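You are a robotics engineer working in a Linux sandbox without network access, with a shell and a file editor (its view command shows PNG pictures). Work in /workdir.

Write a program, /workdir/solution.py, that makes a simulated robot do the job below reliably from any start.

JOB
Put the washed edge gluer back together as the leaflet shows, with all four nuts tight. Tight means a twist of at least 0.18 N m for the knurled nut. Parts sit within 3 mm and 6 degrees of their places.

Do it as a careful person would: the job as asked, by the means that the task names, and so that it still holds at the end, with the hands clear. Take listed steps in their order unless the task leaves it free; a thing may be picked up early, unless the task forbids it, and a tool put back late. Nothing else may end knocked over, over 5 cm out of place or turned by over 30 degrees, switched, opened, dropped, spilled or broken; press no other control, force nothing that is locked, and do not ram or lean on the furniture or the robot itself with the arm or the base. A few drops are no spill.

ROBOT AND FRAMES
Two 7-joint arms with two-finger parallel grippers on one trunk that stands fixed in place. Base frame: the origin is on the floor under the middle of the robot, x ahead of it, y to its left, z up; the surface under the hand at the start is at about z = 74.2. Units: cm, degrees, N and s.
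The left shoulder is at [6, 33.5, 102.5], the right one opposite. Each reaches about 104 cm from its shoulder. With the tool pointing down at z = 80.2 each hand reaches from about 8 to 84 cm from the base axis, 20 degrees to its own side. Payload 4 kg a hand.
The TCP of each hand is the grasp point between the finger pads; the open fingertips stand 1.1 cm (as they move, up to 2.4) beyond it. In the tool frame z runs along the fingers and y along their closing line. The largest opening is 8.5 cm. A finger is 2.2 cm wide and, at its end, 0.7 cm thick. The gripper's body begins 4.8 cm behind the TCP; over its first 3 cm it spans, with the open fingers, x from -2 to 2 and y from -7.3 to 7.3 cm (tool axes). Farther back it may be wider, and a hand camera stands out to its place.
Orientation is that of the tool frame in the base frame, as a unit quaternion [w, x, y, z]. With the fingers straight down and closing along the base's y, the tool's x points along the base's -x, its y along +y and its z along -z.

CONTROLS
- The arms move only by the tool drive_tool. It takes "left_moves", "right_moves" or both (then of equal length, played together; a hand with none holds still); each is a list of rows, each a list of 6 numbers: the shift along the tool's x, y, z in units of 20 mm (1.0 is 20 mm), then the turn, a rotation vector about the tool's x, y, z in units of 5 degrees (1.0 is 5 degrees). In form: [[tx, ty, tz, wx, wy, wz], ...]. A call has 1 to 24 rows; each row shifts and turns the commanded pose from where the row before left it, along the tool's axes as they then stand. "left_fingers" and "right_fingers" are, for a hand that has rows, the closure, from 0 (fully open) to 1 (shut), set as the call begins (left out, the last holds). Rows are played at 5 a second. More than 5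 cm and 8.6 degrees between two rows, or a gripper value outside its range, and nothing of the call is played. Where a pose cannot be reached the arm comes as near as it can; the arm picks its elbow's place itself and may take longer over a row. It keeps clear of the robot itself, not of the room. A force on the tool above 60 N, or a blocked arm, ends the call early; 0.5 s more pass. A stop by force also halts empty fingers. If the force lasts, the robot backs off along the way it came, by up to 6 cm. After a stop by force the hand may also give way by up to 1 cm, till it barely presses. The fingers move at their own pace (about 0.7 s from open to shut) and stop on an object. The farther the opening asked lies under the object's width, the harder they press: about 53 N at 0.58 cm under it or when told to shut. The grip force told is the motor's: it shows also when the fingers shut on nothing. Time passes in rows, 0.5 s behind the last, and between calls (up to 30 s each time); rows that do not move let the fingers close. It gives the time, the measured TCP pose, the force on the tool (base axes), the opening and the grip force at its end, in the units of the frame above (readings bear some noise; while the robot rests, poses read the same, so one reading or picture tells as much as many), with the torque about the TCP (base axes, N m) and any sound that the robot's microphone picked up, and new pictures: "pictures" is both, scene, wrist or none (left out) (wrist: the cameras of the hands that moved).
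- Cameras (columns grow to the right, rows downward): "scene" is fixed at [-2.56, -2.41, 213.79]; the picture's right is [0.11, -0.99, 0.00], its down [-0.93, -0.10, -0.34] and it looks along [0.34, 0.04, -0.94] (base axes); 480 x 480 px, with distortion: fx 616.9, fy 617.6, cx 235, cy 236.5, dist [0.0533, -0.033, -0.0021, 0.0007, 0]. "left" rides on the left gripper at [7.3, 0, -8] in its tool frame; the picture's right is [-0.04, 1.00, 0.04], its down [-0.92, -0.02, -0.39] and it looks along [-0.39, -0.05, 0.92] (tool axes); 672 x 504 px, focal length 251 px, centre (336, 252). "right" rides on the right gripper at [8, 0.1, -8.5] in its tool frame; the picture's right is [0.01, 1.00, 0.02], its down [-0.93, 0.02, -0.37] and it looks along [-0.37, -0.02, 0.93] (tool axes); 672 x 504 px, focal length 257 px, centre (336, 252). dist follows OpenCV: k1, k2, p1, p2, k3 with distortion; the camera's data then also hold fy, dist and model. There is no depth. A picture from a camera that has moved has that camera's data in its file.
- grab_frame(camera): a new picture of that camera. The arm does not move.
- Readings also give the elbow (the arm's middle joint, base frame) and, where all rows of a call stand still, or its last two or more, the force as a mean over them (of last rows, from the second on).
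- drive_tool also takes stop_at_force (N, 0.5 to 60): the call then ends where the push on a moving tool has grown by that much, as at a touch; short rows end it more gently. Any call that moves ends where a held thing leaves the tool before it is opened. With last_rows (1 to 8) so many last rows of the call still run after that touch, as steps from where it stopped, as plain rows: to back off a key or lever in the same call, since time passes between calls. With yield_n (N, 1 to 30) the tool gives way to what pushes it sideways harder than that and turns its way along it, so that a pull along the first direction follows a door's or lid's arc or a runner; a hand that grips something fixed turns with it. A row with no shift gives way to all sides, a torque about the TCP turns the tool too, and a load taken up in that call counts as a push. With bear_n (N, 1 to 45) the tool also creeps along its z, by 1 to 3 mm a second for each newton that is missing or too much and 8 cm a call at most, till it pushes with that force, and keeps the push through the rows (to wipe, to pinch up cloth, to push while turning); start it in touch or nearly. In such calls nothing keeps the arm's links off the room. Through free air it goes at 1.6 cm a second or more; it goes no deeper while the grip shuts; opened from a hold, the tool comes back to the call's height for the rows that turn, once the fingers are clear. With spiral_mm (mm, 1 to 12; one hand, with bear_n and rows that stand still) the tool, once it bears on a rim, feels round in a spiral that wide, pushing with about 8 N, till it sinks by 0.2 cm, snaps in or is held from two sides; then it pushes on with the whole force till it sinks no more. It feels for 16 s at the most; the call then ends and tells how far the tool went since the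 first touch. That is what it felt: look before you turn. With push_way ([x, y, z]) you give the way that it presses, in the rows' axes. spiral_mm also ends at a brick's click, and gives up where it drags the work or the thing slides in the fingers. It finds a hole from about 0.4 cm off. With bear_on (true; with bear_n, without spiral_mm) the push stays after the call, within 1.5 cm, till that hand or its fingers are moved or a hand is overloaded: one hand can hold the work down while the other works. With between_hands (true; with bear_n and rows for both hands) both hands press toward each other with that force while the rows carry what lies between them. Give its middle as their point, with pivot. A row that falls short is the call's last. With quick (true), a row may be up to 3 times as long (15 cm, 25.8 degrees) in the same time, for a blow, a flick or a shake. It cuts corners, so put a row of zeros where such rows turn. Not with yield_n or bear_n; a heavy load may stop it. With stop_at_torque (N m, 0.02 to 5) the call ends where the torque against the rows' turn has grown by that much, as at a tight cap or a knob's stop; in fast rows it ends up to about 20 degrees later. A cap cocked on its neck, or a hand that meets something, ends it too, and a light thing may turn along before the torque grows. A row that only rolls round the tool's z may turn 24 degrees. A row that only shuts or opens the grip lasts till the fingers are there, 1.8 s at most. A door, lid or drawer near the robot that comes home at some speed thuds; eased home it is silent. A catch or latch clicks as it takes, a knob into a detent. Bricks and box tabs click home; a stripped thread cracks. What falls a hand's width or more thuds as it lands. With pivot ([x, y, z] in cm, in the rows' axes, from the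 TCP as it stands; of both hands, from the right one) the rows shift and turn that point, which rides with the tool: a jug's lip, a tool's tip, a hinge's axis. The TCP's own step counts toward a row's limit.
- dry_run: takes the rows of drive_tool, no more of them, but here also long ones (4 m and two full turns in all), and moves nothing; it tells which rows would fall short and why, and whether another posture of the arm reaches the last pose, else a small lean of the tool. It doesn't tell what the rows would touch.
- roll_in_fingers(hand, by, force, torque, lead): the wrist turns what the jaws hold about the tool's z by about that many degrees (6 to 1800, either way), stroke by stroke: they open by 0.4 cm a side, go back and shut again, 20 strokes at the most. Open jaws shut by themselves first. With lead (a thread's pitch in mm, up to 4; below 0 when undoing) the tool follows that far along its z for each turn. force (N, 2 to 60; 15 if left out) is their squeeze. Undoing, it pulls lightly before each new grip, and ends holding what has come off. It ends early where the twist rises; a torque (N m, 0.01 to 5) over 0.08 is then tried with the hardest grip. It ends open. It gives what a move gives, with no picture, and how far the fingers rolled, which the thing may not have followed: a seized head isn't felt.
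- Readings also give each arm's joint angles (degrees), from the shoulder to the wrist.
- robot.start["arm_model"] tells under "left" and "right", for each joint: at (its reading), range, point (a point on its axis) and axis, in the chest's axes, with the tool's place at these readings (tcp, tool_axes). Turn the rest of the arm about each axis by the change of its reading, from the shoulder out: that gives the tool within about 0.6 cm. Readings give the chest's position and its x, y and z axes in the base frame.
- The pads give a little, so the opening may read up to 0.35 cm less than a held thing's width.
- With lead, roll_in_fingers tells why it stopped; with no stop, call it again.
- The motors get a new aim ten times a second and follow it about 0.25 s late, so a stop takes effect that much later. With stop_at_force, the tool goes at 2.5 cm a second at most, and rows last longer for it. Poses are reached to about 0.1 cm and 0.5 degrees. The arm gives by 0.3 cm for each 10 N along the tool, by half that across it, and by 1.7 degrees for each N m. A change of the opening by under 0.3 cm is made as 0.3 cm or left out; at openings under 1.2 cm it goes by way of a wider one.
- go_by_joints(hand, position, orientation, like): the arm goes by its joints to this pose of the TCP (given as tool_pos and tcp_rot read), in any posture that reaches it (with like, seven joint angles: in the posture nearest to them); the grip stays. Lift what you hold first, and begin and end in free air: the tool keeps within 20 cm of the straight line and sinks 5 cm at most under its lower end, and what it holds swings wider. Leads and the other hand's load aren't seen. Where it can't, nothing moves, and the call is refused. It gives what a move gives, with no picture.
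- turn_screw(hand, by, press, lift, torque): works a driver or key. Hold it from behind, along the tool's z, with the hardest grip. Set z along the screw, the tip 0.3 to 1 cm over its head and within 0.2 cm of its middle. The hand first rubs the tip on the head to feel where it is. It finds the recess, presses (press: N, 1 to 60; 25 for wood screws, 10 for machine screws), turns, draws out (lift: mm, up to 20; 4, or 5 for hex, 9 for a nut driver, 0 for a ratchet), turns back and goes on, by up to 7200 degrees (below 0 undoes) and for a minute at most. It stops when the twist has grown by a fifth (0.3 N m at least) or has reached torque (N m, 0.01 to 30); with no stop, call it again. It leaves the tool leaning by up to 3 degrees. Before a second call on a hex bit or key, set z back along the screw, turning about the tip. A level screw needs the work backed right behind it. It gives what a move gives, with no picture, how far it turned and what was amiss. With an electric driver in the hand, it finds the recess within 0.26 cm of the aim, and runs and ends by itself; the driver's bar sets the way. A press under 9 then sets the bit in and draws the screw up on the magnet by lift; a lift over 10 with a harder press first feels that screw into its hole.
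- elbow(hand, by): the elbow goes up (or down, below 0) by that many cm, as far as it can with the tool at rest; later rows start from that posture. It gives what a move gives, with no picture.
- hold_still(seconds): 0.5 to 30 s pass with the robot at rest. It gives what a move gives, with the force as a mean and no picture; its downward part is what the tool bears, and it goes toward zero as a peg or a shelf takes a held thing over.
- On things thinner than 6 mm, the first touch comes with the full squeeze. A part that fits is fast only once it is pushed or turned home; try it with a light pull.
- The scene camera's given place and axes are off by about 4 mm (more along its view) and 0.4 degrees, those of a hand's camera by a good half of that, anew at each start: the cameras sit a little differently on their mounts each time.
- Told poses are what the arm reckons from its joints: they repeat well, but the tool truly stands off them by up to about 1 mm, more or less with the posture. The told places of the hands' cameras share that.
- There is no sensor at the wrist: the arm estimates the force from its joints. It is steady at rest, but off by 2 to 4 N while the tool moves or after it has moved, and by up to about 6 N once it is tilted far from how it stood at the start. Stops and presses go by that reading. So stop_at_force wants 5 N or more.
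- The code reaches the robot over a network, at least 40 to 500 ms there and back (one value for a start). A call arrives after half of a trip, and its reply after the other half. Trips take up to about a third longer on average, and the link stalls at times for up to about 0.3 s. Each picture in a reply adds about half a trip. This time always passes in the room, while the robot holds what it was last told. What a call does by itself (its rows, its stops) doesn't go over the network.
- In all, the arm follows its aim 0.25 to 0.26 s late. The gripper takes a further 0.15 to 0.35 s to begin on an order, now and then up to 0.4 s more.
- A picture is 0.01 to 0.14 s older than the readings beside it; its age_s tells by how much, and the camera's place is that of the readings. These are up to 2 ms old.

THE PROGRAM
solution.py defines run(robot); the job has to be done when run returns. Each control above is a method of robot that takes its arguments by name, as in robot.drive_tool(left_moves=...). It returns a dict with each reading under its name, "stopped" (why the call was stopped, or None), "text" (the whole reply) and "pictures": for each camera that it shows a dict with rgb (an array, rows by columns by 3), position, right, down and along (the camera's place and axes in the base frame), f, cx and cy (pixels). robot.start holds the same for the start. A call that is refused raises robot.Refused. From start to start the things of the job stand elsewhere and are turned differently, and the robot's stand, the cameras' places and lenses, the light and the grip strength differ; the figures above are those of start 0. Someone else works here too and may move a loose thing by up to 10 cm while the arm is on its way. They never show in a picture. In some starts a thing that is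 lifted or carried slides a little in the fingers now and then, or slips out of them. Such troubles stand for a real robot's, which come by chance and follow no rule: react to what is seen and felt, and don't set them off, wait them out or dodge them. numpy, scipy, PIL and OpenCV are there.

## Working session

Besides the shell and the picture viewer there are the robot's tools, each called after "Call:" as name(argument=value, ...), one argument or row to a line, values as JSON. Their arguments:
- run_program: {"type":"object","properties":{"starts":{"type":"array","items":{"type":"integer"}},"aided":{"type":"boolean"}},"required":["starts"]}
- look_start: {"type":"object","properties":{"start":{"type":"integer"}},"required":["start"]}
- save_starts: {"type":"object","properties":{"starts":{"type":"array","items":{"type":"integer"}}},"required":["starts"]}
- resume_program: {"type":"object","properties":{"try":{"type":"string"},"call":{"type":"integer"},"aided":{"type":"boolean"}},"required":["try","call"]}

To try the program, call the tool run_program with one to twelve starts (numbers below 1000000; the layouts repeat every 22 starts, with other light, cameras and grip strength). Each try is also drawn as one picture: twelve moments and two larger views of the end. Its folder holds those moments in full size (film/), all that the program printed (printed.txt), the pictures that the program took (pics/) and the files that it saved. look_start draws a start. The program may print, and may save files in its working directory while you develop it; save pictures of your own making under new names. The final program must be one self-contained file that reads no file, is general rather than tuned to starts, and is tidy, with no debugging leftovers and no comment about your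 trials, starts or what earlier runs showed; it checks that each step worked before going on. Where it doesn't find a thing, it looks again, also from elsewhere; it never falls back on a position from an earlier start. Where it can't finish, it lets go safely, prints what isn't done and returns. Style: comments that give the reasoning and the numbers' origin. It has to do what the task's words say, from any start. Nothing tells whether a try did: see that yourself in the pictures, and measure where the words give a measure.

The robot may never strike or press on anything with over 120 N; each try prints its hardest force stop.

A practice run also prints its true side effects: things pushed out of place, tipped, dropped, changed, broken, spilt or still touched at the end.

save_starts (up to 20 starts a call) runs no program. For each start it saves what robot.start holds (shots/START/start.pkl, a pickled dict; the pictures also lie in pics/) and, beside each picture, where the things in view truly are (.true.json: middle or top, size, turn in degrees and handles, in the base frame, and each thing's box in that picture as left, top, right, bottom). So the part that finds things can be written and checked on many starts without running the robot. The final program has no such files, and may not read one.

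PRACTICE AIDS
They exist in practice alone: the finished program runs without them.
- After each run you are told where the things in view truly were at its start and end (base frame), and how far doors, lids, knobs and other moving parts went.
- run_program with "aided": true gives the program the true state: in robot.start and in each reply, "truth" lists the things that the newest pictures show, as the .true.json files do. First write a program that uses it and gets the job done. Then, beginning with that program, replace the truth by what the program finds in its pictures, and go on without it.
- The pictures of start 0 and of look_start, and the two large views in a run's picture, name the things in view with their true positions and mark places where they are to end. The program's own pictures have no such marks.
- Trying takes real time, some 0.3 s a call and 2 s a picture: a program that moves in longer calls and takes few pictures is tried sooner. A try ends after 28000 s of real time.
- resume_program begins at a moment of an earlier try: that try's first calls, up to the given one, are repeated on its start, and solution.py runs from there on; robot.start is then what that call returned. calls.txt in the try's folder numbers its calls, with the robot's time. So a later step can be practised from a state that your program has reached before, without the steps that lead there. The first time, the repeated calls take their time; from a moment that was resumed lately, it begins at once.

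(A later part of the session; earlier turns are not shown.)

Call:
run_program(
  starts=[0,1,2,3,5,6,7,8,9,10,11,12],
  aided=true,
)

```text
start 0: the program ran to its end; ended at 1719 s after 410 calls; force stops 0; side effects: none; picture: runs/014_start0/film.png
truly, at the start (base frame, cm): gluer frame middle [44.3, 2.7, 79.5], turned -94.0 degrees; glue pan middle [28.1, 6.7, 75.7], turned 82.0 degrees; glue roller middle [63.3, 32.2, 76.5], turned 91.0 degrees; pressure roller middle [36.9, 40.6, 75.6], turned 22.0 degrees; bearing block middle [53.2, -20.8, 76.0], turned -126.0 degrees; bearing cap middle [61.5, -4.8, 74.9], turned -31.0 degrees; bearing block middle [50.7, -15.7, 76.0], turned 92.0 degrees; bearing cap middle [60.0, -16.2, 74.9], turned -178.0 degrees; glue wiper middle [50.3, 14.0, 75.0], turned 165.0 degrees; feed table middle [45.8, -34.7, 74.6], turned -178.0 degrees; delivery table middle [33.1, -21.8, 74.6], turned 120.0 degrees; side guide middle [38.0, -11.8, 75.1], turned 94.0 degrees; knurled nut middle [54.8, -27.1, 74.8], turned 93.0 degrees; knurled nut middle [25.8, -9.5, 74.8], turned 59.0 degrees; knurled nut middle [28.6, 34.0, 74.8], turned -7.0 degrees; knurled nut middle [44.8, -22.7, 74.8], turned -150.0 degrees
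truly, at the end (base frame, cm): gluer frame middle [44.3, 2.7, 79.5], turned -94.0 degrees; glue pan middle [44.3, 2.6, 77.0], turned 85.0 degrees; glue roller middle [44.2, 2.0, 79.1], turned -95.0 degrees; pressure roller middle [44.3, 2.7, 82.7], turned -95.0 degrees; bearing block middle [44.8, 8.8, 80.9], turned -94.0 degrees; bearing cap middle [43.8, -3.4, 83.4], turned -94.0 degrees; bearing block middle [43.8, -3.4, 80.9], turned 86.0 degrees; bearing cap middle [44.8, 8.7, 83.4], turned 86.0 degrees; glue wiper middle [47.3, 2.5, 79.4], turned -94.0 degrees; feed table middle [38.3, 3.2, 80.8], turned -95.0 degrees; delivery table middle [50.6, 2.2, 80.8], turned -94.0 degrees; side guide middle [37.1, 5.0, 82.1], turned 85.0 degrees; knurled nut middle [47.3, 8.5, 84.6], turned 146.0 degrees; knurled nut middle [41.3, -3.2, 84.6], turned 78.0 degrees; knurled nut middle [42.3, 8.9, 84.6], turned 43.0 degrees; knurled nut middle [46.3, -3.6, 84.6], turned -102.0 degrees

start 1: the program ran to its end; ended at 1943 s after 435 calls; force stops 0; side effects: none; picture: runs/014_start1/film.png
truly, at the start (base frame, cm): gluer frame middle [49.8, 0.0, 79.0], turned -77.0 degrees; glue pan middle [32.4, 20.5, 75.2], turned 119.0 degrees; glue roller middle [33.3, 0.1, 76.6], turned 91.0 degrees; pressure roller middle [65.1, 26.0, 75.1], turned -4.0 degrees; bearing block middle [43.7, -26.1, 75.5], turned -169.0 degrees; bearing cap middle [53.0, -38.3, 74.4], turned -146.0 degrees; bearing block middle [66.1, 1.8, 75.5], turned 115.0 degrees; bearing cap middle [51.4, -27.8, 74.4], turned 167.0 degrees; glue wiper middle [40.7, 14.9, 74.5], turned 80.0 degrees; feed table middle [33.7, -30.5, 74.1], turned 32.0 degrees; delivery table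 middle [32.0, 2.7, 74.1], turned 94.0 degrees; side guide middle [42.0, 27.1, 74.6], turned 72.0 degrees; knurled nut middle [62.9, 9.2, 74.3], turned -61.0 degrees; knurled nut middle [37.2, -12.9, 74.3], turned 88.0 degrees; knurled nut middle [62.3, -10.4, 74.3], turned 8.0 degrees; knurled nut middle [60.3, -25.2, 74.3], turned -65.0 degrees
truly, at the end (base frame, cm): gluer frame middle [49.8, -0.1, 79.0], turned -77.0 degrees; glue pan middle [49.7, 0.0, 76.5], turned 103.0 degrees; glue roller middle [50.0, -0.7, 78.6], turned -77.0 degrees; pressure roller middle [49.8, -0.1, 82.1], turned -77.0 degrees; bearing block middle [51.1, -5.9, 80.4], turned -77.0 degrees; bearing cap middle [51.1, -6.0, 82.8], turned -77.0 degrees; bearing block middle [48.4, 5.8, 80.4], turned -77.0 degrees; bearing cap middle [48.4, 5.8, 82.8], turned -77.0 degrees; glue wiper middle [52.7, 0.6, 78.9], turned -77.0 degrees; feed table middle [44.0, -1.4, 80.3], turned -77.0 degrees; delivery table middle [55.9, 1.3, 80.3], turned -77.0 degrees; side guide middle [42.3, 0.0, 81.5], turned -77.0 degrees; knurled nut middle [50.8, 6.4, 84.1], turned 44.0 degrees; knurled nut middle [53.6, -5.4, 84.1], turned 159.0 degrees; knurled nut middle [48.7, -6.5, 84.1], turned 56.0 degrees; knurled nut middle [46.0, 5.3, 84.1], turned -22.0 degrees
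truly, parts that move: small blank side panel turns from 180 (shut) to 0 (open) degrees: -0 at the start, -0 to -0 on the way, -0 at the end
c113 the glue wiper does not sit right

start 2: the program ran to its end; ended at 1602 s after 391 calls; force stops 0; side effects: none; picture: runs/014_start2/film.png
truly, at the start (base frame, cm): gluer frame middle [46.3, -1.1, 79.6], turned -79.0 degrees; glue pan middle [34.6, 13.2, 75.8], turned 67.0 degrees; glue roller middle [46.2, 24.9, 77.5], turned -97.0 degrees; pressure roller middle [28.7, 33.3, 75.7], turned 153.0 degrees; bearing block middle [61.6, 5.2, 76.1], turned 175.0 degrees; bearing cap middle [57.6, -12.5, 75.0], turned 113.0 degrees; bearing block middle [54.0, -20.6, 76.1], turned 162.0 degrees; bearing cap middle [61.8, -33.9, 75.0], turned 69.0 degrees; glue wiper middle [27.6, 24.2, 75.1], turned -39.0 degrees; feed table middle [30.3, -16.0, 74.7], turned 31.0 degrees; delivery table middle [30.8, -35.2, 74.7], turned -133.0 degrees; side guide middle [59.5, -23.6, 75.2], turned -144.0 degrees; knurled nut middle [64.1, -1.1, 74.9], turned 71.0 degrees; knurled nut middle [30.0, 7.1, 74.9], turned 107.0 degrees; knurled nut middle [43.8, -17.1, 74.9], turned -82.0 degrees; knurled nut middle [38.6, 29.6, 74.9], turned -66.0 degrees
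truly, at the end (base frame, cm): gluer frame middle [46.2, -1.1, 79.6], turned -80.0 degrees; glue pan middle [46.2, -1.0, 77.1], turned 101.0 degrees; glue roller middle [46.4, -1.8, 79.2], turned -80.0 degrees; pressure roller middle [46.2, -1.1, 82.8], turned 100.0 degrees; bearing block middle [45.2, 4.9, 81.0], turned -80.0 degrees; bearing cap middle [45.1, 5.0, 83.5], turned -80.0 degrees; bearing block middle [47.3, -7.1, 81.0], turned -80.0 degrees; bearing cap middle [47.3, -7.0, 83.5], turned 101.0 degrees; glue wiper middle [49.2, -0.6, 79.6], turned -80.0 degrees; feed table middle [40.3, -2.1, 80.9], turned -80.0 degrees; delivery table middle [52.4, 0.1, 80.9], turned -80.0 degrees; side guide middle [38.7, -0.5, 82.2], turned 100.0 degrees; knurled nut middle [44.8, -7.5, 84.8], turned 82.0 degrees; knurled nut middle [47.6, 5.4, 84.8], turned -5.0 degrees; knurled nut middle [49.8, -6.6, 84.8], turned -94.0 degrees; knurled nut middle [42.6, 4.5, 84.8], turned -107.0 degrees

start 3: the program ran to its end; ended at 1636 s after 502 calls; force stops 0; side effects: none; picture: runs/014_start3/film.png
truly, at the start (base frame, cm): gluer frame middle [57.4, 2.1, 79.6], turned -99.0 degrees; glue pan middle [41.3, 24.4, 75.9], turned -84.0 degrees; glue roller middle [50.2, 36.8, 76.7], turned -72.0 degrees; pressure roller middle [68.0, 18.8, 76.2], turned 136.0 degrees; bearing block middle [38.6, -11.4, 76.2], turned -40.0 degrees; bearing cap middle [62.6, 32.3, 75.2], turned -163.0 degrees; bearing block middle [48.1, -32.6, 76.2], turned 153.0 degrees; bearing cap middle [39.8, -2.4, 75.2], turned 11.0 degrees; glue wiper middle [42.7, -25.0, 75.3], turned -105.0 degrees; feed table middle [39.3, 11.9, 74.9], turned 170.0 degrees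; delivery table middle [52.8, -22.5, 74.9], turned 66.0 degrees; side guide middle [56.1, -33.2, 75.4], turned 47.0 degrees; knurled nut middle [77.1, 7.3, 75.1], turned 60.0 degrees; knurled nut middle [67.3, -22.6, 75.1], turned -145.0 degrees; knurled nut middle [66.8, -30.3, 75.1], turned -119.0 degrees; knurled nut middle [46.3, -17.6, 75.1], turned -42.0 degrees
truly, at the end (base frame, cm): gluer frame middle [57.3, 2.3, 79.6], turned -99.0 degrees; glue pan middle [57.4, 2.2, 77.2], turned -99.0 degrees; glue roller middle [57.2, 1.6, 79.3], turned -99.0 degrees; pressure roller middle [57.4, 2.3, 82.7], turned -99.0 degrees; bearing block middle [56.4, -3.6, 81.0], turned 81.0 degrees; bearing cap middle [58.3, 8.1, 83.4], turned -98.0 degrees; bearing block middle [58.3, 8.2, 81.0], turned -99.0 degrees; bearing cap middle [56.4, -3.6, 83.4], turned 81.0 degrees; glue wiper middle [60.2, 1.8, 79.6], turned -99.0 degrees; feed table middle [39.3, 11.9, 74.9], turned 170.0 degrees; delivery table middle [52.8, -22.6, 74.9], turned 65.0 degrees; side guide middle [55.2, -37.1, 75.4], turned 95.0 degrees; knurled nut middle [60.7, 7.7, 84.6], turned -1.0 degrees; knurled nut middle [58.8, -3.9, 85.8], turned -10.0 degrees; knurled nut middle [55.5, -35.2, 75.7], turned 95.0 degrees; knurled nut middle [58.8, -4.0, 84.6], turned 86.0 degrees
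c217 the bearing cap does not go into its seat
c334 a nut does not come tight
c418 a nut does not come tight
c502 no arm can bring the knurled nut to its seat
c502 no arm can bring the knurled nut to its seat
c502 no arm can bring the knurled nut to its seat
c502 no arm can bring the knurled nut to its seat
c502 no arm can bring the knurled nut to its seat

    raise Trouble(f"the {part.kind.name} could not be fitted")
<run_path>.Trouble: the knurled nut could not be fitted

start 5: the program ran to its end; ended at 331 s after 129 calls; force stops 0; side effects: none; picture: runs/014_start5/film.png
truly, at the start (base frame, cm): gluer frame middle [56.9, 3.4, 79.3], turned -83.0 degrees; glue pan middle [38.4, -5.9, 75.7], turned 83.0 degrees; glue roller middle [40.3, 43.5, 76.4], turned -170.0 degrees; pressure roller middle [69.0, 32.0, 75.6], turned 87.0 degrees; bearing block middle [70.7, -11.8, 76.0], turned 6.0 degrees; bearing cap middle [69.1, -28.3, 74.9], turned 44.0 degrees; bearing block middle [70.1, -18.4, 76.0], turned 96.0 degrees; bearing cap middle [61.4, 37.1, 74.9], turned -108.0 degrees; glue wiper middle [38.5, 20.1, 75.0], turned 176.0 degrees; feed table middle [64.2, -37.2, 74.6], turned -146.0 degrees; delivery table middle [59.6, -11.2, 74.6], turned 98.0 degrees; side guide middle [48.6, -28.7, 75.1], turned 70.0 degrees; knurled nut middle [36.2, 13.1, 74.8], turned 120.0 degrees; knurled nut middle [53.7, 15.4, 74.8], turned 121.0 degrees; knurled nut middle [36.5, 5.5, 74.8], turned -27.0 degrees; knurled nut middle [42.5, -18.9, 74.8], turned -100.0 degrees
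truly, at the end (base frame, cm): gluer frame middle [56.9, 3.4, 79.3], turned -83.0 degrees; glue pan middle [56.9, 3.4, 77.0], turned 97.0 degrees; glue roller middle [57.0, 2.6, 79.0], turned -83.0 degrees; pressure roller middle [69.0, 32.0, 75.6], turned 87.0 degrees; bearing block middle [70.7, -11.8, 76.0], turned 6.0 degrees; bearing cap middle [69.1, -28.3, 74.9], turned 44.0 degrees; bearing block middle [52.0, -22.2, 75.0], turned 18.0 degrees; bearing cap middle [61.4, 37.1, 74.9], turned -108.0 degrees; glue wiper middle [59.7, 3.7, 79.3], turned -83.0 degrees; feed table middle [64.2, -37.2, 74.6], turned -146.0 degrees; delivery table middle [59.6, -11.2, 74.6], turned 98.0 degrees; side guide middle [48.6, -28.7, 75.1], turned 70.0 degrees; knurled nut middle [36.2, 13.1, 74.8], turned 120.0 degrees; knurled nut middle [53.7, 15.4, 74.8], turned 121.0 degrees; knurled nut middle [36.5, 5.5, 74.8], turned -27.0 degrees; knurled nut middle [42.5, -18.9, 74.8], turned -100.0 degrees
c122 stopped in row 5 (right hand): the held thing left the tool; the comma
c129 no arm can bring the bearing block to its seat
c129 no arm can bring the bearing block to its seat
c129 no arm can bring the bearing block to its seat
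c129 no arm can bring the bearing block to its seat
   raise Trouble(f"the {part.kind.name} could not be fitted")
<run_path>.Trouble: the bearing block could not be fitted

start 6: the program ran to its end; ended at 1822 s after 432 calls; force stops 0; side effects: gluer nut is still touched; picture: runs/014_start6/film.png
truly, at the start (base frame, cm): gluer frame middle [58.1, -8.7, 79.3], turned -110.0 degrees; glue pan middle [38.7, 18.3, 75.4], turned -168.0 degrees; glue roller middle [50.1, 12.4, 76.2], turned 113.0 degrees; pressure roller middle [64.8, 20.3, 77.2], turned 95.0 degrees; bearing block middle [61.0, -26.7, 75.8], turned 18.0 degrees; bearing cap middle [48.0, -37.4, 74.7], turned 138.0 degrees; bearing block middle [48.5, -22.6, 75.8], turned -30.0 degrees; bearing cap middle [66.2, -37.9, 74.7], turned -80.0 degrees; glue wiper middle [51.9, 35.2, 74.8], turned -36.0 degrees; feed table middle [41.1, -17.8, 74.4], turned -80.0 degrees; delivery table middle [37.2, -36.2, 74.4], turned -155.0 degrees; side guide middle [32.8, -23.3, 74.9], turned 24.0 degrees; knurled nut middle [40.3, 2.3, 74.6], turned -1.0 degrees; knurled nut middle [38.0, 5.7, 74.6], turned -7.0 degrees; knurled nut middle [33.3, -5.6, 74.6], turned -90.0 degrees; knurled nut middle [38.1, -28.1, 74.6], turned 137.0 degrees
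truly, at the end (base frame, cm): gluer frame middle [58.1, -8.7, 79.3], turned -110.0 degrees; glue pan middle [58.1, -8.7, 76.8], turned -110.0 degrees; glue roller middle [57.8, -9.4, 78.9], turned -110.0 degrees; pressure roller middle [58.1, -8.7, 82.5], turned 70.0 degrees; bearing block middle [60.2, -2.9, 80.7], turned 70.0 degrees; bearing cap middle [56.0, -14.5, 83.2], turned -110.0 degrees; bearing block middle [56.0, -14.6, 80.7], turned 70.0 degrees; bearing cap middle [60.2, -2.9, 83.2], turned 70.0 degrees; glue wiper middle [60.9, -9.8, 79.2], turned -110.0 degrees; feed table middle [41.1, -17.8, 74.4], turned -80.0 degrees; delivery table middle [37.2, -36.2, 74.4], turned -155.0 degrees; side guide middle [32.8, -23.3, 74.9], turned 24.0 degrees; knurled nut middle [62.6, -3.9, 84.8], turned 73.0 degrees; knurled nut middle [57.8, -2.1, 84.4], turned -87.0 degrees; knurled nut middle [58.3, -15.4, 84.4], turned 109.0 degrees; knurled nut middle [53.6, -13.6, 84.4], turned -16.0 degrees
c206 stopped (right hand): the held thing left the tool; the commanded pose
c353 a nut does not come tight
c368 the fingers did not get round the knurled nut
c381 the fingers did not get round the knurled nut
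c394 the fingers did not get round the knurled nut
c432 a nut does not come tight

    raise Trouble(f"the {part.kind.name} could not be fitted")
<run_path>.Trouble: the knurled nut could not be fitted

start 7: the program did not end by itself; ended at 94 s after 41 calls; force stops 0; side effects: none; picture: runs/014_start7/film.png
truly, at the start (base frame, cm): gluer frame middle [59.6, 3.4, 78.3], turned 15.0 degrees; glue pan middle [47.4, 18.2, 74.6], turned 175.0 degrees; glue roller middle [74.5, 38.9, 75.4], turned -177.0 degrees; pressure roller middle [71.0, 25.5, 74.5], turned -72.0 degrees; bearing block middle [57.2, -34.2, 74.9], turned 52.0 degrees; bearing cap middle [64.6, -18.0, 73.8], turned 53.0 degrees; bearing block middle [67.4, -28.6, 74.9], turned -60.0 degrees; bearing cap middle [57.3, 18.2, 73.8], turned 118.0 degrees; glue wiper middle [49.8, -27.7, 73.9], turned -118.0 degrees; feed table middle [42.5, -18.2, 73.5], turned 14.0 degrees; delivery table middle [42.8, 7.9, 73.5], turned -96.0 degrees; side guide middle [51.2, -12.9, 74.0], turned 50.0 degrees; knurled nut middle [77.9, -17.7, 73.7], turned 25.0 degrees; knurled nut middle [54.9, -26.0, 73.7], turned -5.0 degrees; knurled nut middle [49.0, 30.9, 73.7], turned -28.0 degrees; knurled nut middle [73.8, -11.1, 73.7], turned -151.0 degrees
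truly, at the end (base frame, cm): gluer frame middle [59.6, 3.4, 78.3], turned 15.0 degrees; glue pan middle [47.4, 18.2, 74.6], turned 175.0 degrees; glue roller middle [74.5, 38.9, 75.4], turned -177.0 degrees; pressure roller middle [71.0, 25.5, 74.5], turned -72.0 degrees; bearing cap middle [64.6, -18.0, 73.8], turned 53.0 degrees; bearing block middle [67.4, -28.6, 74.9], turned -60.0 degrees; bearing cap middle [57.3, 18.2, 73.8], turned 118.0 degrees; feed table middle [42.5, -18.2, 73.5], turned 14.0 degrees; delivery table middle [42.8, 7.9, 73.5], turned -96.0 degrees; side guide middle [51.2, -12.9, 74.0], turned 50.0 degrees; knurled nut middle [77.9, -17.7, 73.7], turned 25.0 degrees; knurled nut middle [49.0, 30.9, 73.7], turned -28.0 degrees; knurled nut middle [73.8, -11.1, 73.7], turned -151.0 degrees; glue bottle middle [45.4, 46.8, 82.2], turned 155.0 degrees; roller rest middle [63.1, 28.4, 74.8], turned -86.0 degrees; leaflet middle [91.8, -2.7, 87.4], turned -89.0 degrees
truly, parts that move: small blank side panel turns from 180 (shut) to 0 (open) degrees: -0 at the start, -0 to -0 on the way, -0 at the end

start 8: the program did not end by itself; ended at 95 s after 41 calls; force stops 0; side effects: none; picture: runs/014_start8/film.png
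truly, at the start (base frame, cm): gluer frame middle [58.6, 3.3, 78.8], turned -69.0 degrees; glue pan middle [41.6, 1.2, 75.2], turned 37.0 degrees; glue roller middle [49.2, 21.5, 76.0], turned 111.0 degrees; pressure roller middle [72.6, 25.0, 75.1], turned 91.0 degrees; bearing block middle [65.5, -15.2, 75.5], turned -147.0 degrees; bearing cap middle [37.5, 23.1, 74.4], turned -122.0 degrees; bearing block middle [73.8, -4.0, 75.5], turned 97.0 degrees; bearing cap middle [55.7, -31.1, 74.4], turned -170.0 degrees; glue wiper middle [56.1, -14.3, 74.5], turned -172.0 degrees; feed table middle [43.8, -14.7, 74.2], turned 44.0 degrees; delivery table middle [71.5, -27.5, 74.2], turned 26.0 degrees; side guide middle [74.8, 4.2, 74.6], turned 55.0 degrees; knurled nut middle [52.9, -22.3, 74.4], turned 38.0 degrees; knurled nut middle [40.4, 13.7, 74.4], turned -27.0 degrees; knurled nut middle [39.6, -6.4, 74.4], turned 63.0 degrees; knurled nut middle [41.6, -23.9, 74.4], turned 2.0 degrees
truly, at the end (base frame, cm): gluer frame middle [58.6, 3.3, 78.8], turned -69.0 degrees; glue pan middle [41.6, 1.2, 75.2], turned 37.0 degrees; glue roller middle [49.2, 21.5, 76.0], turned 111.0 degrees; pressure roller middle [72.6, 25.0, 75.1], turned 91.0 degrees; bearing block middle [65.5, -15.2, 75.5], turned -147.0 degrees; bearing cap middle [37.5, 23.1, 74.4], turned -122.0 degrees; bearing block middle [73.8, -4.0, 75.5], turned 97.0 degrees; bearing cap middle [55.7, -31.1, 74.4], turned -170.0 degrees; glue wiper middle [56.1, -14.3, 74.5], turned -172.0 degrees; feed table middle [43.8, -14.7, 74.2], turned 44.0 degrees; delivery table middle [71.5, -27.5, 74.2], turned 26.0 degrees; side guide middle [74.8, 4.2, 74.6], turned 55.0 degrees; knurled nut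 middle [52.9, -22.3, 74.4], turned 38.0 degrees; knurled nut middle [40.4, 13.7, 74.4], turned -27.0 degrees; knurled nut middle [39.6, -6.4, 74.4], turned 63.0 degrees; knurled nut middle [41.6, -23.9, 74.4], turned 2.0 degrees

start 9: the program ran to its end; ended at 302 s after 121 calls; force stops 0; side effects: gluer rest is still touched; picture: runs/014_start9/film.png
truly, at the start (base frame, cm): gluer frame middle [59.7, -3.0, 78.4], turned 118.0 degrees; glue pan middle [45.7, 26.1, 74.6], turned -97.0 degrees; glue roller middle [58.0, 22.7, 75.8], turned -172.0 degrees; pressure roller middle [68.5, 19.8, 74.5], turned -72.0 degrees; bearing block middle [41.5, -13.7, 74.9], turned -63.0 degrees; bearing cap middle [35.3, 13.5, 73.8], turned 137.0 degrees; bearing block middle [66.3, -24.0, 74.9], turned -31.0 degrees; bearing cap middle [49.5, -33.3, 73.8], turned -170.0 degrees; glue wiper middle [42.1, -40.5, 73.9], turned -121.0 degrees; feed table middle [36.2, -1.2, 73.6], turned -170.0 degrees; delivery table middle [42.5, -23.7, 73.6], turned -100.0 degrees; side guide middle [52.2, -21.6, 74.0], turned -124.0 degrees; knurled nut middle [74.9, -15.5, 73.7], turned 11.0 degrees; knurled nut middle [39.1, -8.8, 73.7], turned -32.0 degrees; knurled nut middle [34.6, 22.6, 73.7], turned -126.0 degrees; knurled nut middle [33.9, -10.0, 73.7], turned 92.0 degrees
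truly, at the end (base frame, cm): gluer frame middle [59.7, -3.0, 78.4], turned 118.0 degrees; glue pan middle [59.7, -3.1, 75.9], turned -62.0 degrees; glue roller middle [58.0, 22.7, 75.8], turned -172.0 degrees; pressure roller middle [68.5, 19.8, 74.5], turned -72.0 degrees; bearing block middle [41.5, -13.7, 74.9], turned -63.0 degrees; bearing cap middle [35.3, 13.5, 73.8], turned 137.0 degrees; bearing block middle [66.3, -24.0, 74.9], turned -31.0 degrees; bearing cap middle [49.5, -33.3, 73.8], turned -170.0 degrees; glue wiper middle [42.1, -40.5, 73.9], turned -121.0 degrees; feed table middle [36.2, -1.2, 73.6], turned -170.0 degrees; delivery table middle [42.5, -23.7, 73.6], turned -100.0 degrees; side guide middle [52.2, -21.6, 74.0], turned -124.0 degrees; knurled nut middle [74.9, -15.5, 73.7], turned 11.0 degrees; knurled nut middle [39.1, -8.8, 73.7], turned -32.0 degrees; knurled nut middle [34.6, 22.6, 73.7], turned -126.0 degrees; knurled nut middle [33.9, -10.0, 73.7], turned 92.0 degrees
c69 the fingers did not get round the glue roller
c82 the fingers did not get round the glue roller
c95 the fingers did not get round the glue roller
c108 the fingers did not get round the glue roller
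c121 the fingers did not get round the glue roller

    raise Trouble(f"the {part.kind.name} could not be fitted")
<run_path>.Trouble: the glue roller could not be fitted

start 10: the program ran to its end; ended at 1535 s after 388 calls; force stops 0; side effects: none; picture: runs/014_start10/film.png
truly, at the start (base frame, cm): gluer frame middle [54.9, -3.4, 79.1], turned -81.0 degrees; glue pan middle [34.6, 2.4, 75.4], turned -168.0 degrees; glue roller middle [48.4, 23.7, 76.2], turned 81.0 degrees; pressure roller middle [39.8, 16.9, 75.3], turned -99.0 degrees; bearing block middle [62.1, -22.7, 75.7], turned 142.0 degrees; bearing cap middle [50.2, -20.5, 74.6], turned -6.0 degrees; bearing block middle [67.3, -15.6, 75.7], turned 173.0 degrees; bearing cap middle [43.4, -35.6, 74.6], turned -102.0 degrees; glue wiper middle [65.5, 9.0, 74.7], turned -16.0 degrees; feed table middle [40.7, -16.8, 74.3], turned 174.0 degrees; delivery table middle [61.0, -32.1, 74.3], turned 62.0 degrees; side guide middle [35.0, 19.3, 74.8], turned -58.0 degrees; knurled nut middle [34.8, -22.8, 74.5], turned 132.0 degrees; knurled nut middle [45.7, -26.3, 74.5], turned -94.0 degrees; knurled nut middle [38.2, -39.9, 74.5], turned -119.0 degrees; knurled nut middle [35.4, -29.8, 74.5], turned -108.0 degrees
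truly, at the end (base frame, cm): gluer frame middle [54.9, -3.4, 79.1], turned -81.0 degrees; glue pan middle [54.9, -3.4, 76.7], turned -81.0 degrees; glue roller middle [55.0, -4.2, 78.7], turned -81.0 degrees; pressure roller middle [55.0, -3.5, 82.2], turned -81.0 degrees; bearing block middle [54.1, 2.5, 80.5], turned -81.0 degrees; bearing cap middle [55.8, -9.3, 82.9], turned 99.0 degrees; bearing block middle [55.9, -9.4, 80.5], turned 99.0 degrees; bearing cap middle [54.1, 2.4, 82.9], turned -81.0 degrees; glue wiper middle [57.8, -3.0, 79.1], turned -81.0 degrees; feed table middle [49.0, -4.3, 80.4], turned -82.0 degrees; delivery table middle [61.0, -2.5, 80.4], turned -81.0 degrees; side guide middle [47.6, -2.7, 81.6], turned -81.0 degrees; knurled nut middle [56.5, 2.8, 84.2], turned -174.0 degrees; knurled nut middle [51.6, 2.1, 84.2], turned -23.0 degrees; knurled nut middle [58.2, -9.0, 84.2], turned -30.0 degrees; knurled nut middle [53.4, -9.7, 84.2], turned -31.0 degrees

start 11: the program ran to its end; ended at 1545 s after 408 calls; force stops 0; side effects: none; picture: runs/014_start11/film.png
truly, at the start (base frame, cm): gluer frame middle [44.0, 5.2, 79.2], turned 153.0 degrees; glue pan middle [31.5, 14.0, 75.4], turned -126.0 degrees; glue roller middle [32.0, 32.9, 76.2], turned 150.0 degrees; pressure roller middle [64.7, 26.7, 75.3], turned -15.0 degrees; bearing block middle [60.8, 8.7, 75.7], turned 41.0 degrees; bearing cap middle [30.8, -23.9, 74.6], turned -166.0 degrees; bearing block middle [50.0, -25.3, 75.7], turned 21.0 degrees; bearing cap middle [39.8, -28.1, 74.6], turned -96.0 degrees; glue wiper middle [24.7, 15.2, 74.7], turned -108.0 degrees; feed table middle [44.4, -18.9, 74.3], turned -17.0 degrees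; delivery table middle [47.7, -41.6, 74.3], turned -5.0 degrees; side guide middle [55.5, -30.5, 74.8], turned -64.0 degrees; knurled nut middle [60.6, -5.7, 74.5], turned -158.0 degrees; knurled nut middle [30.6, -11.2, 74.5], turned 2.0 degrees; knurled nut middle [28.6, -2.2, 74.5], turned 103.0 degrees; knurled nut middle [52.3, -16.7, 74.5], turned 69.0 degrees
truly, at the end (base frame, cm): gluer frame middle [44.0, 5.2, 79.2], turned 153.0 degrees; glue pan middle [44.0, 5.2, 76.7], turned -27.0 degrees; glue roller middle [43.4, 5.5, 78.9], turned 153.0 degrees; pressure roller middle [44.0, 5.2, 82.5], turned -27.0 degrees; bearing block middle [49.5, 2.4, 80.7], turned 153.0 degrees; bearing cap middle [38.5, 8.1, 83.2], turned 154.0 degrees; bearing block middle [38.4, 8.0, 80.7], turned -27.0 degrees; bearing cap middle [49.5, 2.4, 83.2], turned 153.0 degrees; glue wiper middle [42.6, 2.5, 79.2], turned 153.0 degrees; feed table middle [44.4, -18.9, 74.3], turned -17.0 degrees; delivery table middle [47.7, -41.6, 74.3], turned -5.0 degrees; side guide middle [55.5, -30.5, 74.8], turned -64.0 degrees; knurled nut middle [66.4, 25.9, 75.2], turned 79.0 degrees; knurled nut middle [50.7, 4.6, 84.5], turned -68.0 degrees; knurled nut middle [48.3, 0.1, 84.5], turned -154.0 degrees; knurled nut middle [37.3, 5.7, 84.5], turned -18.0 degrees
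c67 the glue roller is no longer where it was
c188 the fingers missed the bearing cap
c276 a nut does not come tight
c408 no arm can bring the knurled nut to its seat
c408 no arm can bring the knurled nut to its seat
c408 no arm can bring the knurled nut to its seat
c408 no arm can bring the knurled nut to its seat
c408 no arm can bring the knurled nut to its seat

    raise Trouble(f"the {part.kind.name} could not be fitted")
<run_path>.Trouble: the knurled nut could not be fitted

start 12: the program ran to its end; ended at 320 s after 119 calls; force stops 0; side effects: the hand isn't clear of gluer roller; picture: runs/014_start12/film.png
truly, at the start (base frame, cm): gluer frame middle [58.7, -1.0, 80.2], turned 92.0 degrees; glue pan middle [37.3, 15.7, 76.3], turned 84.0 degrees; glue roller middle [58.8, 21.8, 77.6], turned -172.0 degrees; pressure roller middle [54.4, 32.0, 76.2], turned 85.0 degrees; bearing block middle [71.4, -17.7, 76.6], turned -81.0 degrees; bearing cap middle [46.4, 18.1, 75.5], turned 151.0 degrees; bearing block middle [67.9, -35.2, 76.6], turned 50.0 degrees; bearing cap middle [46.9, -38.1, 75.5], turned 4.0 degrees; glue wiper middle [45.7, 32.0, 75.6], turned 55.0 degrees; feed table middle [41.7, -9.6, 75.2], turned 140.0 degrees; delivery table middle [47.8, -21.3, 75.2], turned 63.0 degrees; side guide middle [61.1, -24.9, 75.7], turned -150.0 degrees; knurled nut middle [52.8, -15.3, 75.4], turned 49.0 degrees; knurled nut middle [58.7, -32.3, 75.4], turned -160.0 degrees; knurled nut middle [37.6, 6.1, 75.4], turned -24.0 degrees; knurled nut middle [43.2, -1.8, 75.4], turned -84.0 degrees
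truly, at the end (base frame, cm): gluer frame middle [58.7, -1.0, 80.2], turned 92.0 degrees; glue pan middle [58.8, -1.1, 77.7], turned 92.0 degrees; glue roller middle [58.8, 21.8, 77.6], turned -172.0 degrees; pressure roller middle [54.4, 32.0, 76.2], turned 85.0 degrees; bearing block middle [71.4, -17.7, 76.6], turned -81.0 degrees; bearing cap middle [46.4, 18.1, 75.5], turned 151.0 degrees; bearing block middle [67.9, -35.2, 76.6], turned 50.0 degrees; bearing cap middle [46.9, -38.1, 75.5], turned 4.0 degrees; glue wiper middle [45.7, 32.0, 75.6], turned 55.0 degrees; feed table middle [41.7, -9.6, 75.2], turned 140.0 degrees; delivery table middle [47.8, -21.3, 75.2], turned 63.0 degrees; side guide middle [61.1, -24.9, 75.7], turned -150.0 degrees; knurled nut middle [52.8, -15.3, 75.4], turned 49.0 degrees; knurled nut middle [58.7, -32.3, 75.4], turned -160.0 degrees; knurled nut middle [37.6, 6.1, 75.4], turned -24.0 degrees; knurled nut middle [43.2, -1.8, 75.4], turned -84.0 degrees
truly, parts that move: small blank side panel turns from 180 (shut) to 0 (open) degrees: -0 at the start, -0 to -0 on the way, -0 at the end
c67 the glue roller is no longer where it was
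c80 the fingers did not get round the glue roller
c93 the fingers did not get round the glue roller
c106 the fingers did not get round the glue roller
c119 the fingers did not get round the glue roller

    raise Trouble(f"the {part.kind.name} could not be fitted")
<run_path>.Trouble: the glue roller could not be fitted
```

```bash
cd /workdir; for s in 7 8; do echo == $s; cat runs/014_start$s/printed.txt | tail -5; tail -22 runs/014_start$s/log.txt | cut -c1-200; tail -3 runs/014_start$s/calls.txt | cut -c1-200; ls runs/014_start$s; done
```

```text
== 7
c25 43s find_frame [0 0.19 0.19 0.62 0.77]
c41 94s frame <[59.63 3.35 73.17] yaw 14.8 tilt 0.0> [0.9619 0.9609]
39 87.7 s grab_frame
40 93.9 s go_by_joints
41 94.0 s grab_frame
calls.txt
film
film.png
log.txt
pics
printed.txt
solution.py
views.pkl
== 8
c25 43s find_frame [0 0.20 0.23 0.44 0.54]
c41 94s frame <[58.57 3.31 73.87] yaw -68.9 tilt 0.0> [0.9244 0.9233]
39 88.2 s grab_frame
40 94.4 s go_by_joints
41 94.6 s grab_frame
calls.txt
film
film.png
log.txt
pics
printed.txt
solution.py
views.pkl
```

```bash
cd /workdir && tail -22 runs/014_start5/log.txt | cut -c1-220; echo; sed -n '18,60p' runs/014_start9/log.txt | cut -c1-200
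```

```text
c129 331s TROUBLE no arm can bring the bearing block to its seat
c129 331s --- checkpoint, real 423 s
c129 331s TROUBLE no arm can bring the bearing block to its seat
c129 331s --- checkpoint, real 423 s
c129 331s TROUBLE no arm can bring the bearing block to its seat
c129 331s --- checkpoint, real 423 s
c129 331s TROUBLE no arm can bring the bearing block to its seat
c129 331s Traceback (most recent call last):
  File "solution.py", line 1404, in run
    try: _run(Spy(robot))
         ~~~~^^^^^^^^^^^^
  File "solution.py", line 1333, in run
    Job(robot).assemble()
    ~~~~~~~~~~~~~~~~~~~^^
  File "solution.py", line 1327, in assemble
    self.fit_part(part)
    ~~~~~~~~~~~~~^^^^^^
  File "solution.py", line 1320, in fit_part
    raise Trouble(f"the {part.kind.name} could not be fitted")
<run_path>.Trouble: the bearing block could not be fitted

c129 331s end, real 424 s

c42 133s --- checkpoint, real 254 s
c42 133s plan glue pan 4.44 left <[-1.53 0.00 1.72] yaw 0.0 tilt 180.0> 
c47 150s take glue pan left moved [0.08 0.01] like 0.98 vs truth [0.10 0.01 0.08] #1
c49 155s  down [0.03 -0.04 0.08]
c50 157s  width 5.53 5.53 62.10
c51 157s  held kept [0.03 -0.04 -0.07] 1.25 0.65 0.76 like 0.74 w 0.00 vs truth [0.04 -0.01 0.06] #2
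c56 168s  held kept [0.03 -0.09 -0.11] 0.74 0.67 0.69 like 0.66 w 0.00 vs truth [0.12 0.06 0.06] #3
c56 168s  frame [0.06 0.00 -0.00] 0.03 0.66 #4
c58 177s  seated [0.04 -0.03 0.11] [-0.40 2.20 4.10]
c63 184s  frame [-0.04 -0.01 -0.00] 0.05 0.68 #5
c63 184s  check  [-0.02 0.00 0.08] 1.06 0.94 vs truth [0.09 0.05 0.03] #6
c63 184s --- checkpoint, real 293 s
c63 184s plan glue roller 23.69 left <[-0.76 -0.00 1.71] yaw 180.0 tilt 180.0> 
c67 194s take glue roller left moved [0.08 0.59] like 0.81 vs truth [0.19 0.06 0.10] #7
c69 200s  down [-0.04 0.03 0.96]
c69 200s TROUBLE the fingers did not get round the glue roller
c70 202s --- checkpoint, real 303 s
c76 210s found glue roller 0.81 <[58.84 23.00 75.75] yaw -171.3 tilt 0.0> vs truth [0.13 0.19 -0.05]
c76 210s plan glue roller 23.42 left <[0.67 -0.00 1.71] yaw 180.0 tilt 180.0> 
c80 219s take glue roller left moved [0.05 0.03] like 0.77 vs truth [0.10 0.15 -0.05] #8
c82 224s  down [0.04 -0.05 1.09]
c82 224s TROUBLE the fingers did not get round the glue roller
c83 227s --- checkpoint, real 324 s
c89 236s found glue roller 0.79 <[58.85 23.00 75.79] yaw -171.2 tilt 0.2> vs truth [0.14 0.19 -0.01]
c89 236s plan glue roller 27.11 left <[1.91 -0.00 1.71] yaw 180.0 tilt 180.0> 
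c93 246s take glue roller left moved [0.04 0.09] like 0.75 vs truth [0.14 0.16 -0.01] #9
c95 252s  down [0.07 -0.06 1.11]
c95 252s TROUBLE the fingers did not get round the glue roller
c96 254s --- checkpoint, real 346 s
c102 262s found glue roller 0.79 <[58.86 22.80 75.82] yaw -173.1 tilt 0.3> vs truth [0.15 0.02 0.02]
c102 262s plan glue roller 32.57 left <[-0.76 -0.00 1.71] yaw 180.0 tilt 180.0> 
c106 272s take glue roller left moved [0.10 0.79] like 0.79 vs truth [0.12 0.10 0.02] #10
c108 277s  down [0.03 0.02 1.89]
c108 277s TROUBLE the fingers did not get round the glue roller
c109 279s --- checkpoint, real 368 s
c115 287s found glue roller 0.79 <[58.83 23.03 75.80] yaw -171.2 tilt 0.4> vs truth [0.12 0.22 -0.01]
c115 287s plan glue roller 32.57 left <[0.67 -0.00 1.71] yaw 180.0 tilt 180.0> 
c119 297s take glue roller left moved [0.02 0.18] like 0.72 vs truth [0.11 0.20 -0.01] #11
c121 302s  down [-0.01 -0.03 1.91]
c121 302s TROUBLE the fingers did not get round the glue roller
c121 302s Traceback (most recent call last):
  File "solution.py", line 1404, in run
    try: _run(Spy(robot))
```

```bash
cd /workdir && free -m; dmesg 2>/dev/null | tail -8 | cut -c1-220; for s in 0 1 2 3 5 6 9 10 11 12; do grep -m1 checkpoint runs/014_start$s/log.txt; done; ls -la --time-style=full-iso runs/014_start7 | cut -c20-; cat runs/014_start7/printed.txt
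```

```text
               total        used        free      shared  buff/cache   available
Mem:            3983         340        3634          13         231        3642
Swap:              0           0           0
c42 133s --- checkpoint, real 260 s
c42 136s --- checkpoint, real 252 s
c42 126s --- checkpoint, real 250 s
c42 120s --- checkpoint, real 246 s
c42 130s --- checkpoint, real 252 s
c42 129s --- checkpoint, real 250 s
c42 133s --- checkpoint, real 254 s
c42 121s --- checkpoint, real 215 s
c42 127s --- checkpoint, real 257 s
c42 139s --- checkpoint, real 241 s

 agent    4096 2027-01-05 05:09:23.781393180 +0000 .
 agent    4096 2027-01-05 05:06:18.305386401 +0000 ..
 agent     891 1970-01-01 00:00:00.000000000 +0000 calls.txt
 agent    4096 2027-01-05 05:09:23.313393162 +0000 film
 agent 1094105 1970-01-01 00:00:00.000000000 +0000 film.png
 agent     112 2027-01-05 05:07:02.577388019 +0000 log.txt
 agent    4096 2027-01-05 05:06:54.576012293 +0000 pics
 agent       0 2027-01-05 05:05:42.439789232 +0000 printed.txt
 agent   74083 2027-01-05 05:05:42.005019628 +0000 solution.py
 agent   44031 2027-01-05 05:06:54.641387729 +0000 views.pkl
```

```bash
cd /workdir && grep -n -B12 -A6 "left the tool" runs/014_start5/log.txt | cut -c1-220 | head -40; echo; grep -n -B8 -A22 -m1 "left the tool" runs/014_start6/log.txt | cut -c1-220
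```

```text
47-c96 256s  frame [-0.01 0.01 0.01] 0.05 0.79 #16
48-c98 264s  seated [0.03 0.05 0.06] [-0.60 -0.50 4.90]
49-c103 271s  frame [0.03 -0.02 0.02] 0.00 0.75 #17
50-c103 271s  check  [-0.01 0.09 0.15] 6.58 0.88 vs truth [0.13 0.03 0.11] #18
51-c110 288s  frame [-0.02 0.01 0.00] 0.00 0.76 #19
52-c110 288s  check AGAIN [0.01 0.01 -0.01] 0.76 0.96 vs truth [0.04 0.01 -0.04] #20
53-c111 291s --- checkpoint, real 384 s
54-c111 291s plan bearing block 3.78 right <[0.00 0.00 1.35] yaw 0.0 tilt 180.0> 
55-c116 305s take bearing block right moved [0.02 0.04] like 0.98 vs truth [-0.04 0.03 -0.00] #21
56-c118 310s  down [-0.05 0.04 -0.03]
57-c119 312s  width 6.56 6.54 62.20
58-c120 312s  held kept [-0.05 0.03 0.06] 1.24 0.96 0.95 like 0.95 w 0.02 vs truth [-0.01 0.03 -0.02] #22
59:c122 317s    ! drive_tool stopped in row 5 (right hand): the held thing left the tool; the commanded pose is now the measured one heard: thud
60:c122 317s TROUBLE stopped in row 5 (right hand): the held thing left the tool; the commanded pose is now the measured one
61-c123 318s --- checkpoint, real 404 s
62-c129 331s found bearing block 0.93 <[52.02 -22.29 75.03] yaw -126.0 tilt 90.0> vs truth [0.02 -0.09 0.03]
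63-c129 331s TROUBLE no arm can bring the bearing block to its seat
64-c129 331s --- checkpoint, real 423 s
65-c129 331s TROUBLE no arm can bring the bearing block to its seat
66-c129 331s --- checkpoint, real 423 s

102-c195 507s  frame [0.01 0.03 -0.02] 0.00 0.83 #43
103-c195 507s  check  [-0.06 -0.05 0.01] 2.88 0.94 vs truth [-0.10 -0.03 -0.05] #44
104-c195 507s --- checkpoint, real 617 s
105-c195 507s plan bearing cap 3.68 right <[0.00 0.00 1.23] yaw 0.0 tilt 180.0> 
106-c199 517s take bearing cap right moved [0.03 0.08] like 0.96 vs truth [-0.05 0.08 0.01] #45
107-c201 522s  down [0.03 -0.06 0.07]
108-c202 524s  width 6.80 6.78 59.10
109-c203 524s  held kept [-0.09 0.04 0.24] 0.81 0.87 0.84 like 0.67 w 0.02 vs truth [-0.01 0.03 -0.01] #46
110:c206 532s    ! go_by_joints stopped (right hand): the held thing left the tool; the commanded pose is now the measured one heard: thud
111-c206 532s TROUBLE stopped (right hand): the held thing left the tool; the commanded pose is now the measured one
112-c207 534s --- checkpoint, real 637 s
113-c213 542s found bearing cap 0.98 <[54.27 -24.76 74.71] yaw 23.5 tilt 0.0> vs truth [-0.03 0.04 0.01]
114-c213 542s plan bearing cap 6.37 right <[0.00 0.00 1.23] yaw 0.0 tilt 180.0> 
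115-c217 550s take bearing cap right moved [0.01 0.15] like 0.98 vs truth [-0.04 0.04 0.01] #47
116-c219 554s  down [0.07 0.00 0.00]
117-c220 557s  width 6.80 6.78 57.30
118-c221 557s  held kept [-0.17 0.04 0.25] 0.55 0.93 0.94 like 0.96 w 0.02 vs truth [-0.02 0.04 -0.00] #48
119-c226 566s  held kept [-0.21 0.02 0.31] 1.48 0.93 0.92 like 0.88 w 0.02 vs truth [-0.00 0.10 0.02] #49
120-c226 566s  frame [0.02 0.03 -0.01] 0.04 0.87 #50
121-c228 573s  seated [0.08 0.05 0.07] [-0.10 -1.20 0.40]
122-c233 580s  frame [-0.03 -0.02 -0.00] 0.04 0.86 #51
123-c233 580s  check  [-0.02 0.07 -0.05] 0.35 0.91 vs truth [-0.04 0.05 -0.08] #52
124-c233 580s --- checkpoint, real 678 s
125-c233 580s plan knurled nut 0.15 right <[0.00 0.00 2.04] yaw 0.0 tilt 180.0> 
126-c237 591s take knurled nut right moved [0.01 0.00] like 0.96 vs truth [-0.09 0.01 0.02] #53
127-c239 596s  down [0.05 -0.05 0.09]
128-c240 598s  width 2.48 2.52 58.30
129-c241 598s  held kept [-0.10 0.04 0.09] 0.48 0.81 0.83 like 0.88 w -0.04 vs truth [-0.10 -0.03 0.02] #54
130-c246 608s  held kept [-0.14 0.08 0.19] 3.31 0.85 0.86 like 0.92 w -0.04 vs truth [-0.09 0.03 0.03] #55
131-c246 608s  frame [0.04 -0.03 -0.00] 0.04 0.81 #56
132-c248 611s  seated [-0.05 0.02 0.78] [0.30 1.00 1.20]
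```

```bash
cd /workdir && grep -B12 -A3 -m1 "c261 .* roll" runs/014_start11/log.txt | cut -c1-200; echo;  grep -B10 -m1 "c338 " runs/014_start6/log.txt | cut -c1-200; grep -A12 "c353 .*TROUBLE" runs/014_start6/log.txt | cut -c1-200; echo; grep -B10 -m1 "c319 " runs/014_start3/log.txt | cut -c1-200; sed -n 258,264p runs/014_start11/calls.txt | cut -c1-200
```

```text
c237 560s  check  [-0.08 -0.06 0.14] 6.37 0.81 vs truth [0.06 -0.09 0.14] #51
c244 585s  frame [-0.01 -0.01 -0.04] 0.03 0.80 #52
c244 585s  check AGAIN [0.06 -0.07 -0.01] 0.98 0.89 vs truth [0.03 -0.02 -0.03] #53
c245 587s --- checkpoint, real 667 s
c245 587s plan knurled nut 15.50 right <[0.00 0.00 2.03] yaw 0.0 tilt 180.0> 
c249 608s take knurled nut right moved [0.02 0.00] like 0.92 vs truth [-0.09 0.01 0.02] #54
c251 613s  down [-0.03 0.04 0.04]
c252 615s  width 2.48 2.56 48.30
c253 615s  held SLID [-0.15 -0.06 0.18] 2.94 0.90 0.73 like 0.92 w -0.08 vs truth [0.10 -0.02 -0.15] #55
c258 629s  held SLID [-0.23 -0.06 0.32] 3.90 0.90 0.67 like 0.94 w -0.08 vs truth [-0.13 -0.23 -0.19] #56
c258 629s  frame [0.00 0.01 -0.04] 0.09 0.86 #57
c260 634s  seated [0.02 -0.00 0.49] [0.70 -2.00 3.80]
c261 658s    ! roll_in_fingers the grip shut on nothing heard: thud
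c261 658s  roll [0.05 -0.00 0.22] 220.00
c263 662s    ! roll_in_fingers the jaws are shut, and hold nothing
c263 662s  roll [-0.02 0.01 0.69] 220.00

c321 1426s  check  [0.02 0.00 0.12] 1.72 0.92 vs truth [0.04 -0.05 0.07] #70
c321 1426s --- checkpoint, real 1941 s
c321 1426s plan knurled nut 0.94 right <[-0.00 -0.00 2.04] yaw 180.0 tilt 180.0> 
c326 1439s take knurled nut right moved [0.03 0.00] like 0.95 vs truth [-0.09 0.04 0.02] #71
c328 1444s  down [-0.03 0.01 0.05]
c329 1446s  width 2.48 2.52 58.30
c330 1446s  held kept [-0.10 -0.03 0.16] 3.31 0.91 0.85 like 0.89 w -0.04 vs truth [-0.03 -0.05 0.02] #72
c335 1456s  held SLID [-0.20 -0.04 0.32] 4.23 0.88 0.78 like 0.84 w -0.04 vs truth [-0.28 0.07 -0.18] #73
c335 1456s  frame [-0.02 0.01 0.02] 0.01 0.81 #74
c337 1461s  seated [0.02 -0.03 0.44] [0.10 -2.00 1.10]
c338 1483s    ! roll_in_fingers the grip shut on nothing heard: thud
c353 1506s TROUBLE a nut does not come tight
c355 1509s --- checkpoint, real 2002 s
c361 1518s found knurled nut 0.74 <[63.43 14.39 74.62] yaw 53.6 tilt 0.0> vs truth [-0.07 0.09 -0.28]
c361 1518s plan knurled nut 5.44 left <[0.00 0.00 2.04] yaw 0.0 tilt 180.0> 
c366 1534s take knurled nut left moved [0.15 0.00] like 0.70 vs truth [-0.14 -0.04 -0.28] #75
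c368 1538s  down [0.06 0.05 3.05]
c368 1538s TROUBLE the fingers did not get round the knurled nut
c369 1540s --- checkpoint, real 2030 s
c375 1548s found knurled nut 0.82 <[63.55 13.80 74.62] yaw 176.3 tilt 0.0> vs truth [0.05 0.00 0.02]
c375 1548s plan knurled nut 5.53 left <[0.00 0.00 2.04] yaw 0.0 tilt 180.0> 
c379 1558s take knurled nut left moved [0.03 0.00] like 0.83 vs truth [0.07 -0.03 0.02] #76
c381 1563s  down [0.00 -0.03 2.87]
c381 1563s TROUBLE the fingers did not get round the knurled nut

c302 886s  check  [-0.02 0.04 0.04] 1.54 0.93 vs truth [-0.10 0.06 -0.17] #64
c302 886s --- checkpoint, real 1145 s
c302 886s plan knurled nut 0.14 right <[0.00 0.00 2.05] yaw 0.0 tilt 180.0> 
c307 898s take knurled nut right moved [0.04 0.00] like 0.95 vs truth [-0.03 -0.02 0.02] #65
c309 903s  down [-0.08 -0.05 0.05]
c310 905s  width 2.44 2.44 56.90
c311 905s  held kept [-0.10 0.03 0.07] 0.31 0.84 0.85 like 0.89 w 0.00 vs truth [-0.06 -0.06 0.02] #66
c316 914s  held SLID [-0.16 0.06 0.26] 4.34 0.85 0.74 like 0.89 w 0.00 vs truth [-0.23 -0.03 -0.20] #67
c316 914s  frame [0.10 -0.09 0.09] 0.15 0.82 #68
c318 918s  seated [0.05 0.05 0.39] [0.60 -0.10 3.10]
c319 982s  roll [0.02 -0.01 0.16] 870.00
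258 629.5 s grab_frame
259 631.3 s drive_tool
260 634.2 s drive_tool
261 658.1 s roll_in_fingers
262 659.6 s drive_tool
263 661.8 s roll_in_fingers
264 662.7 s drive_tool
```

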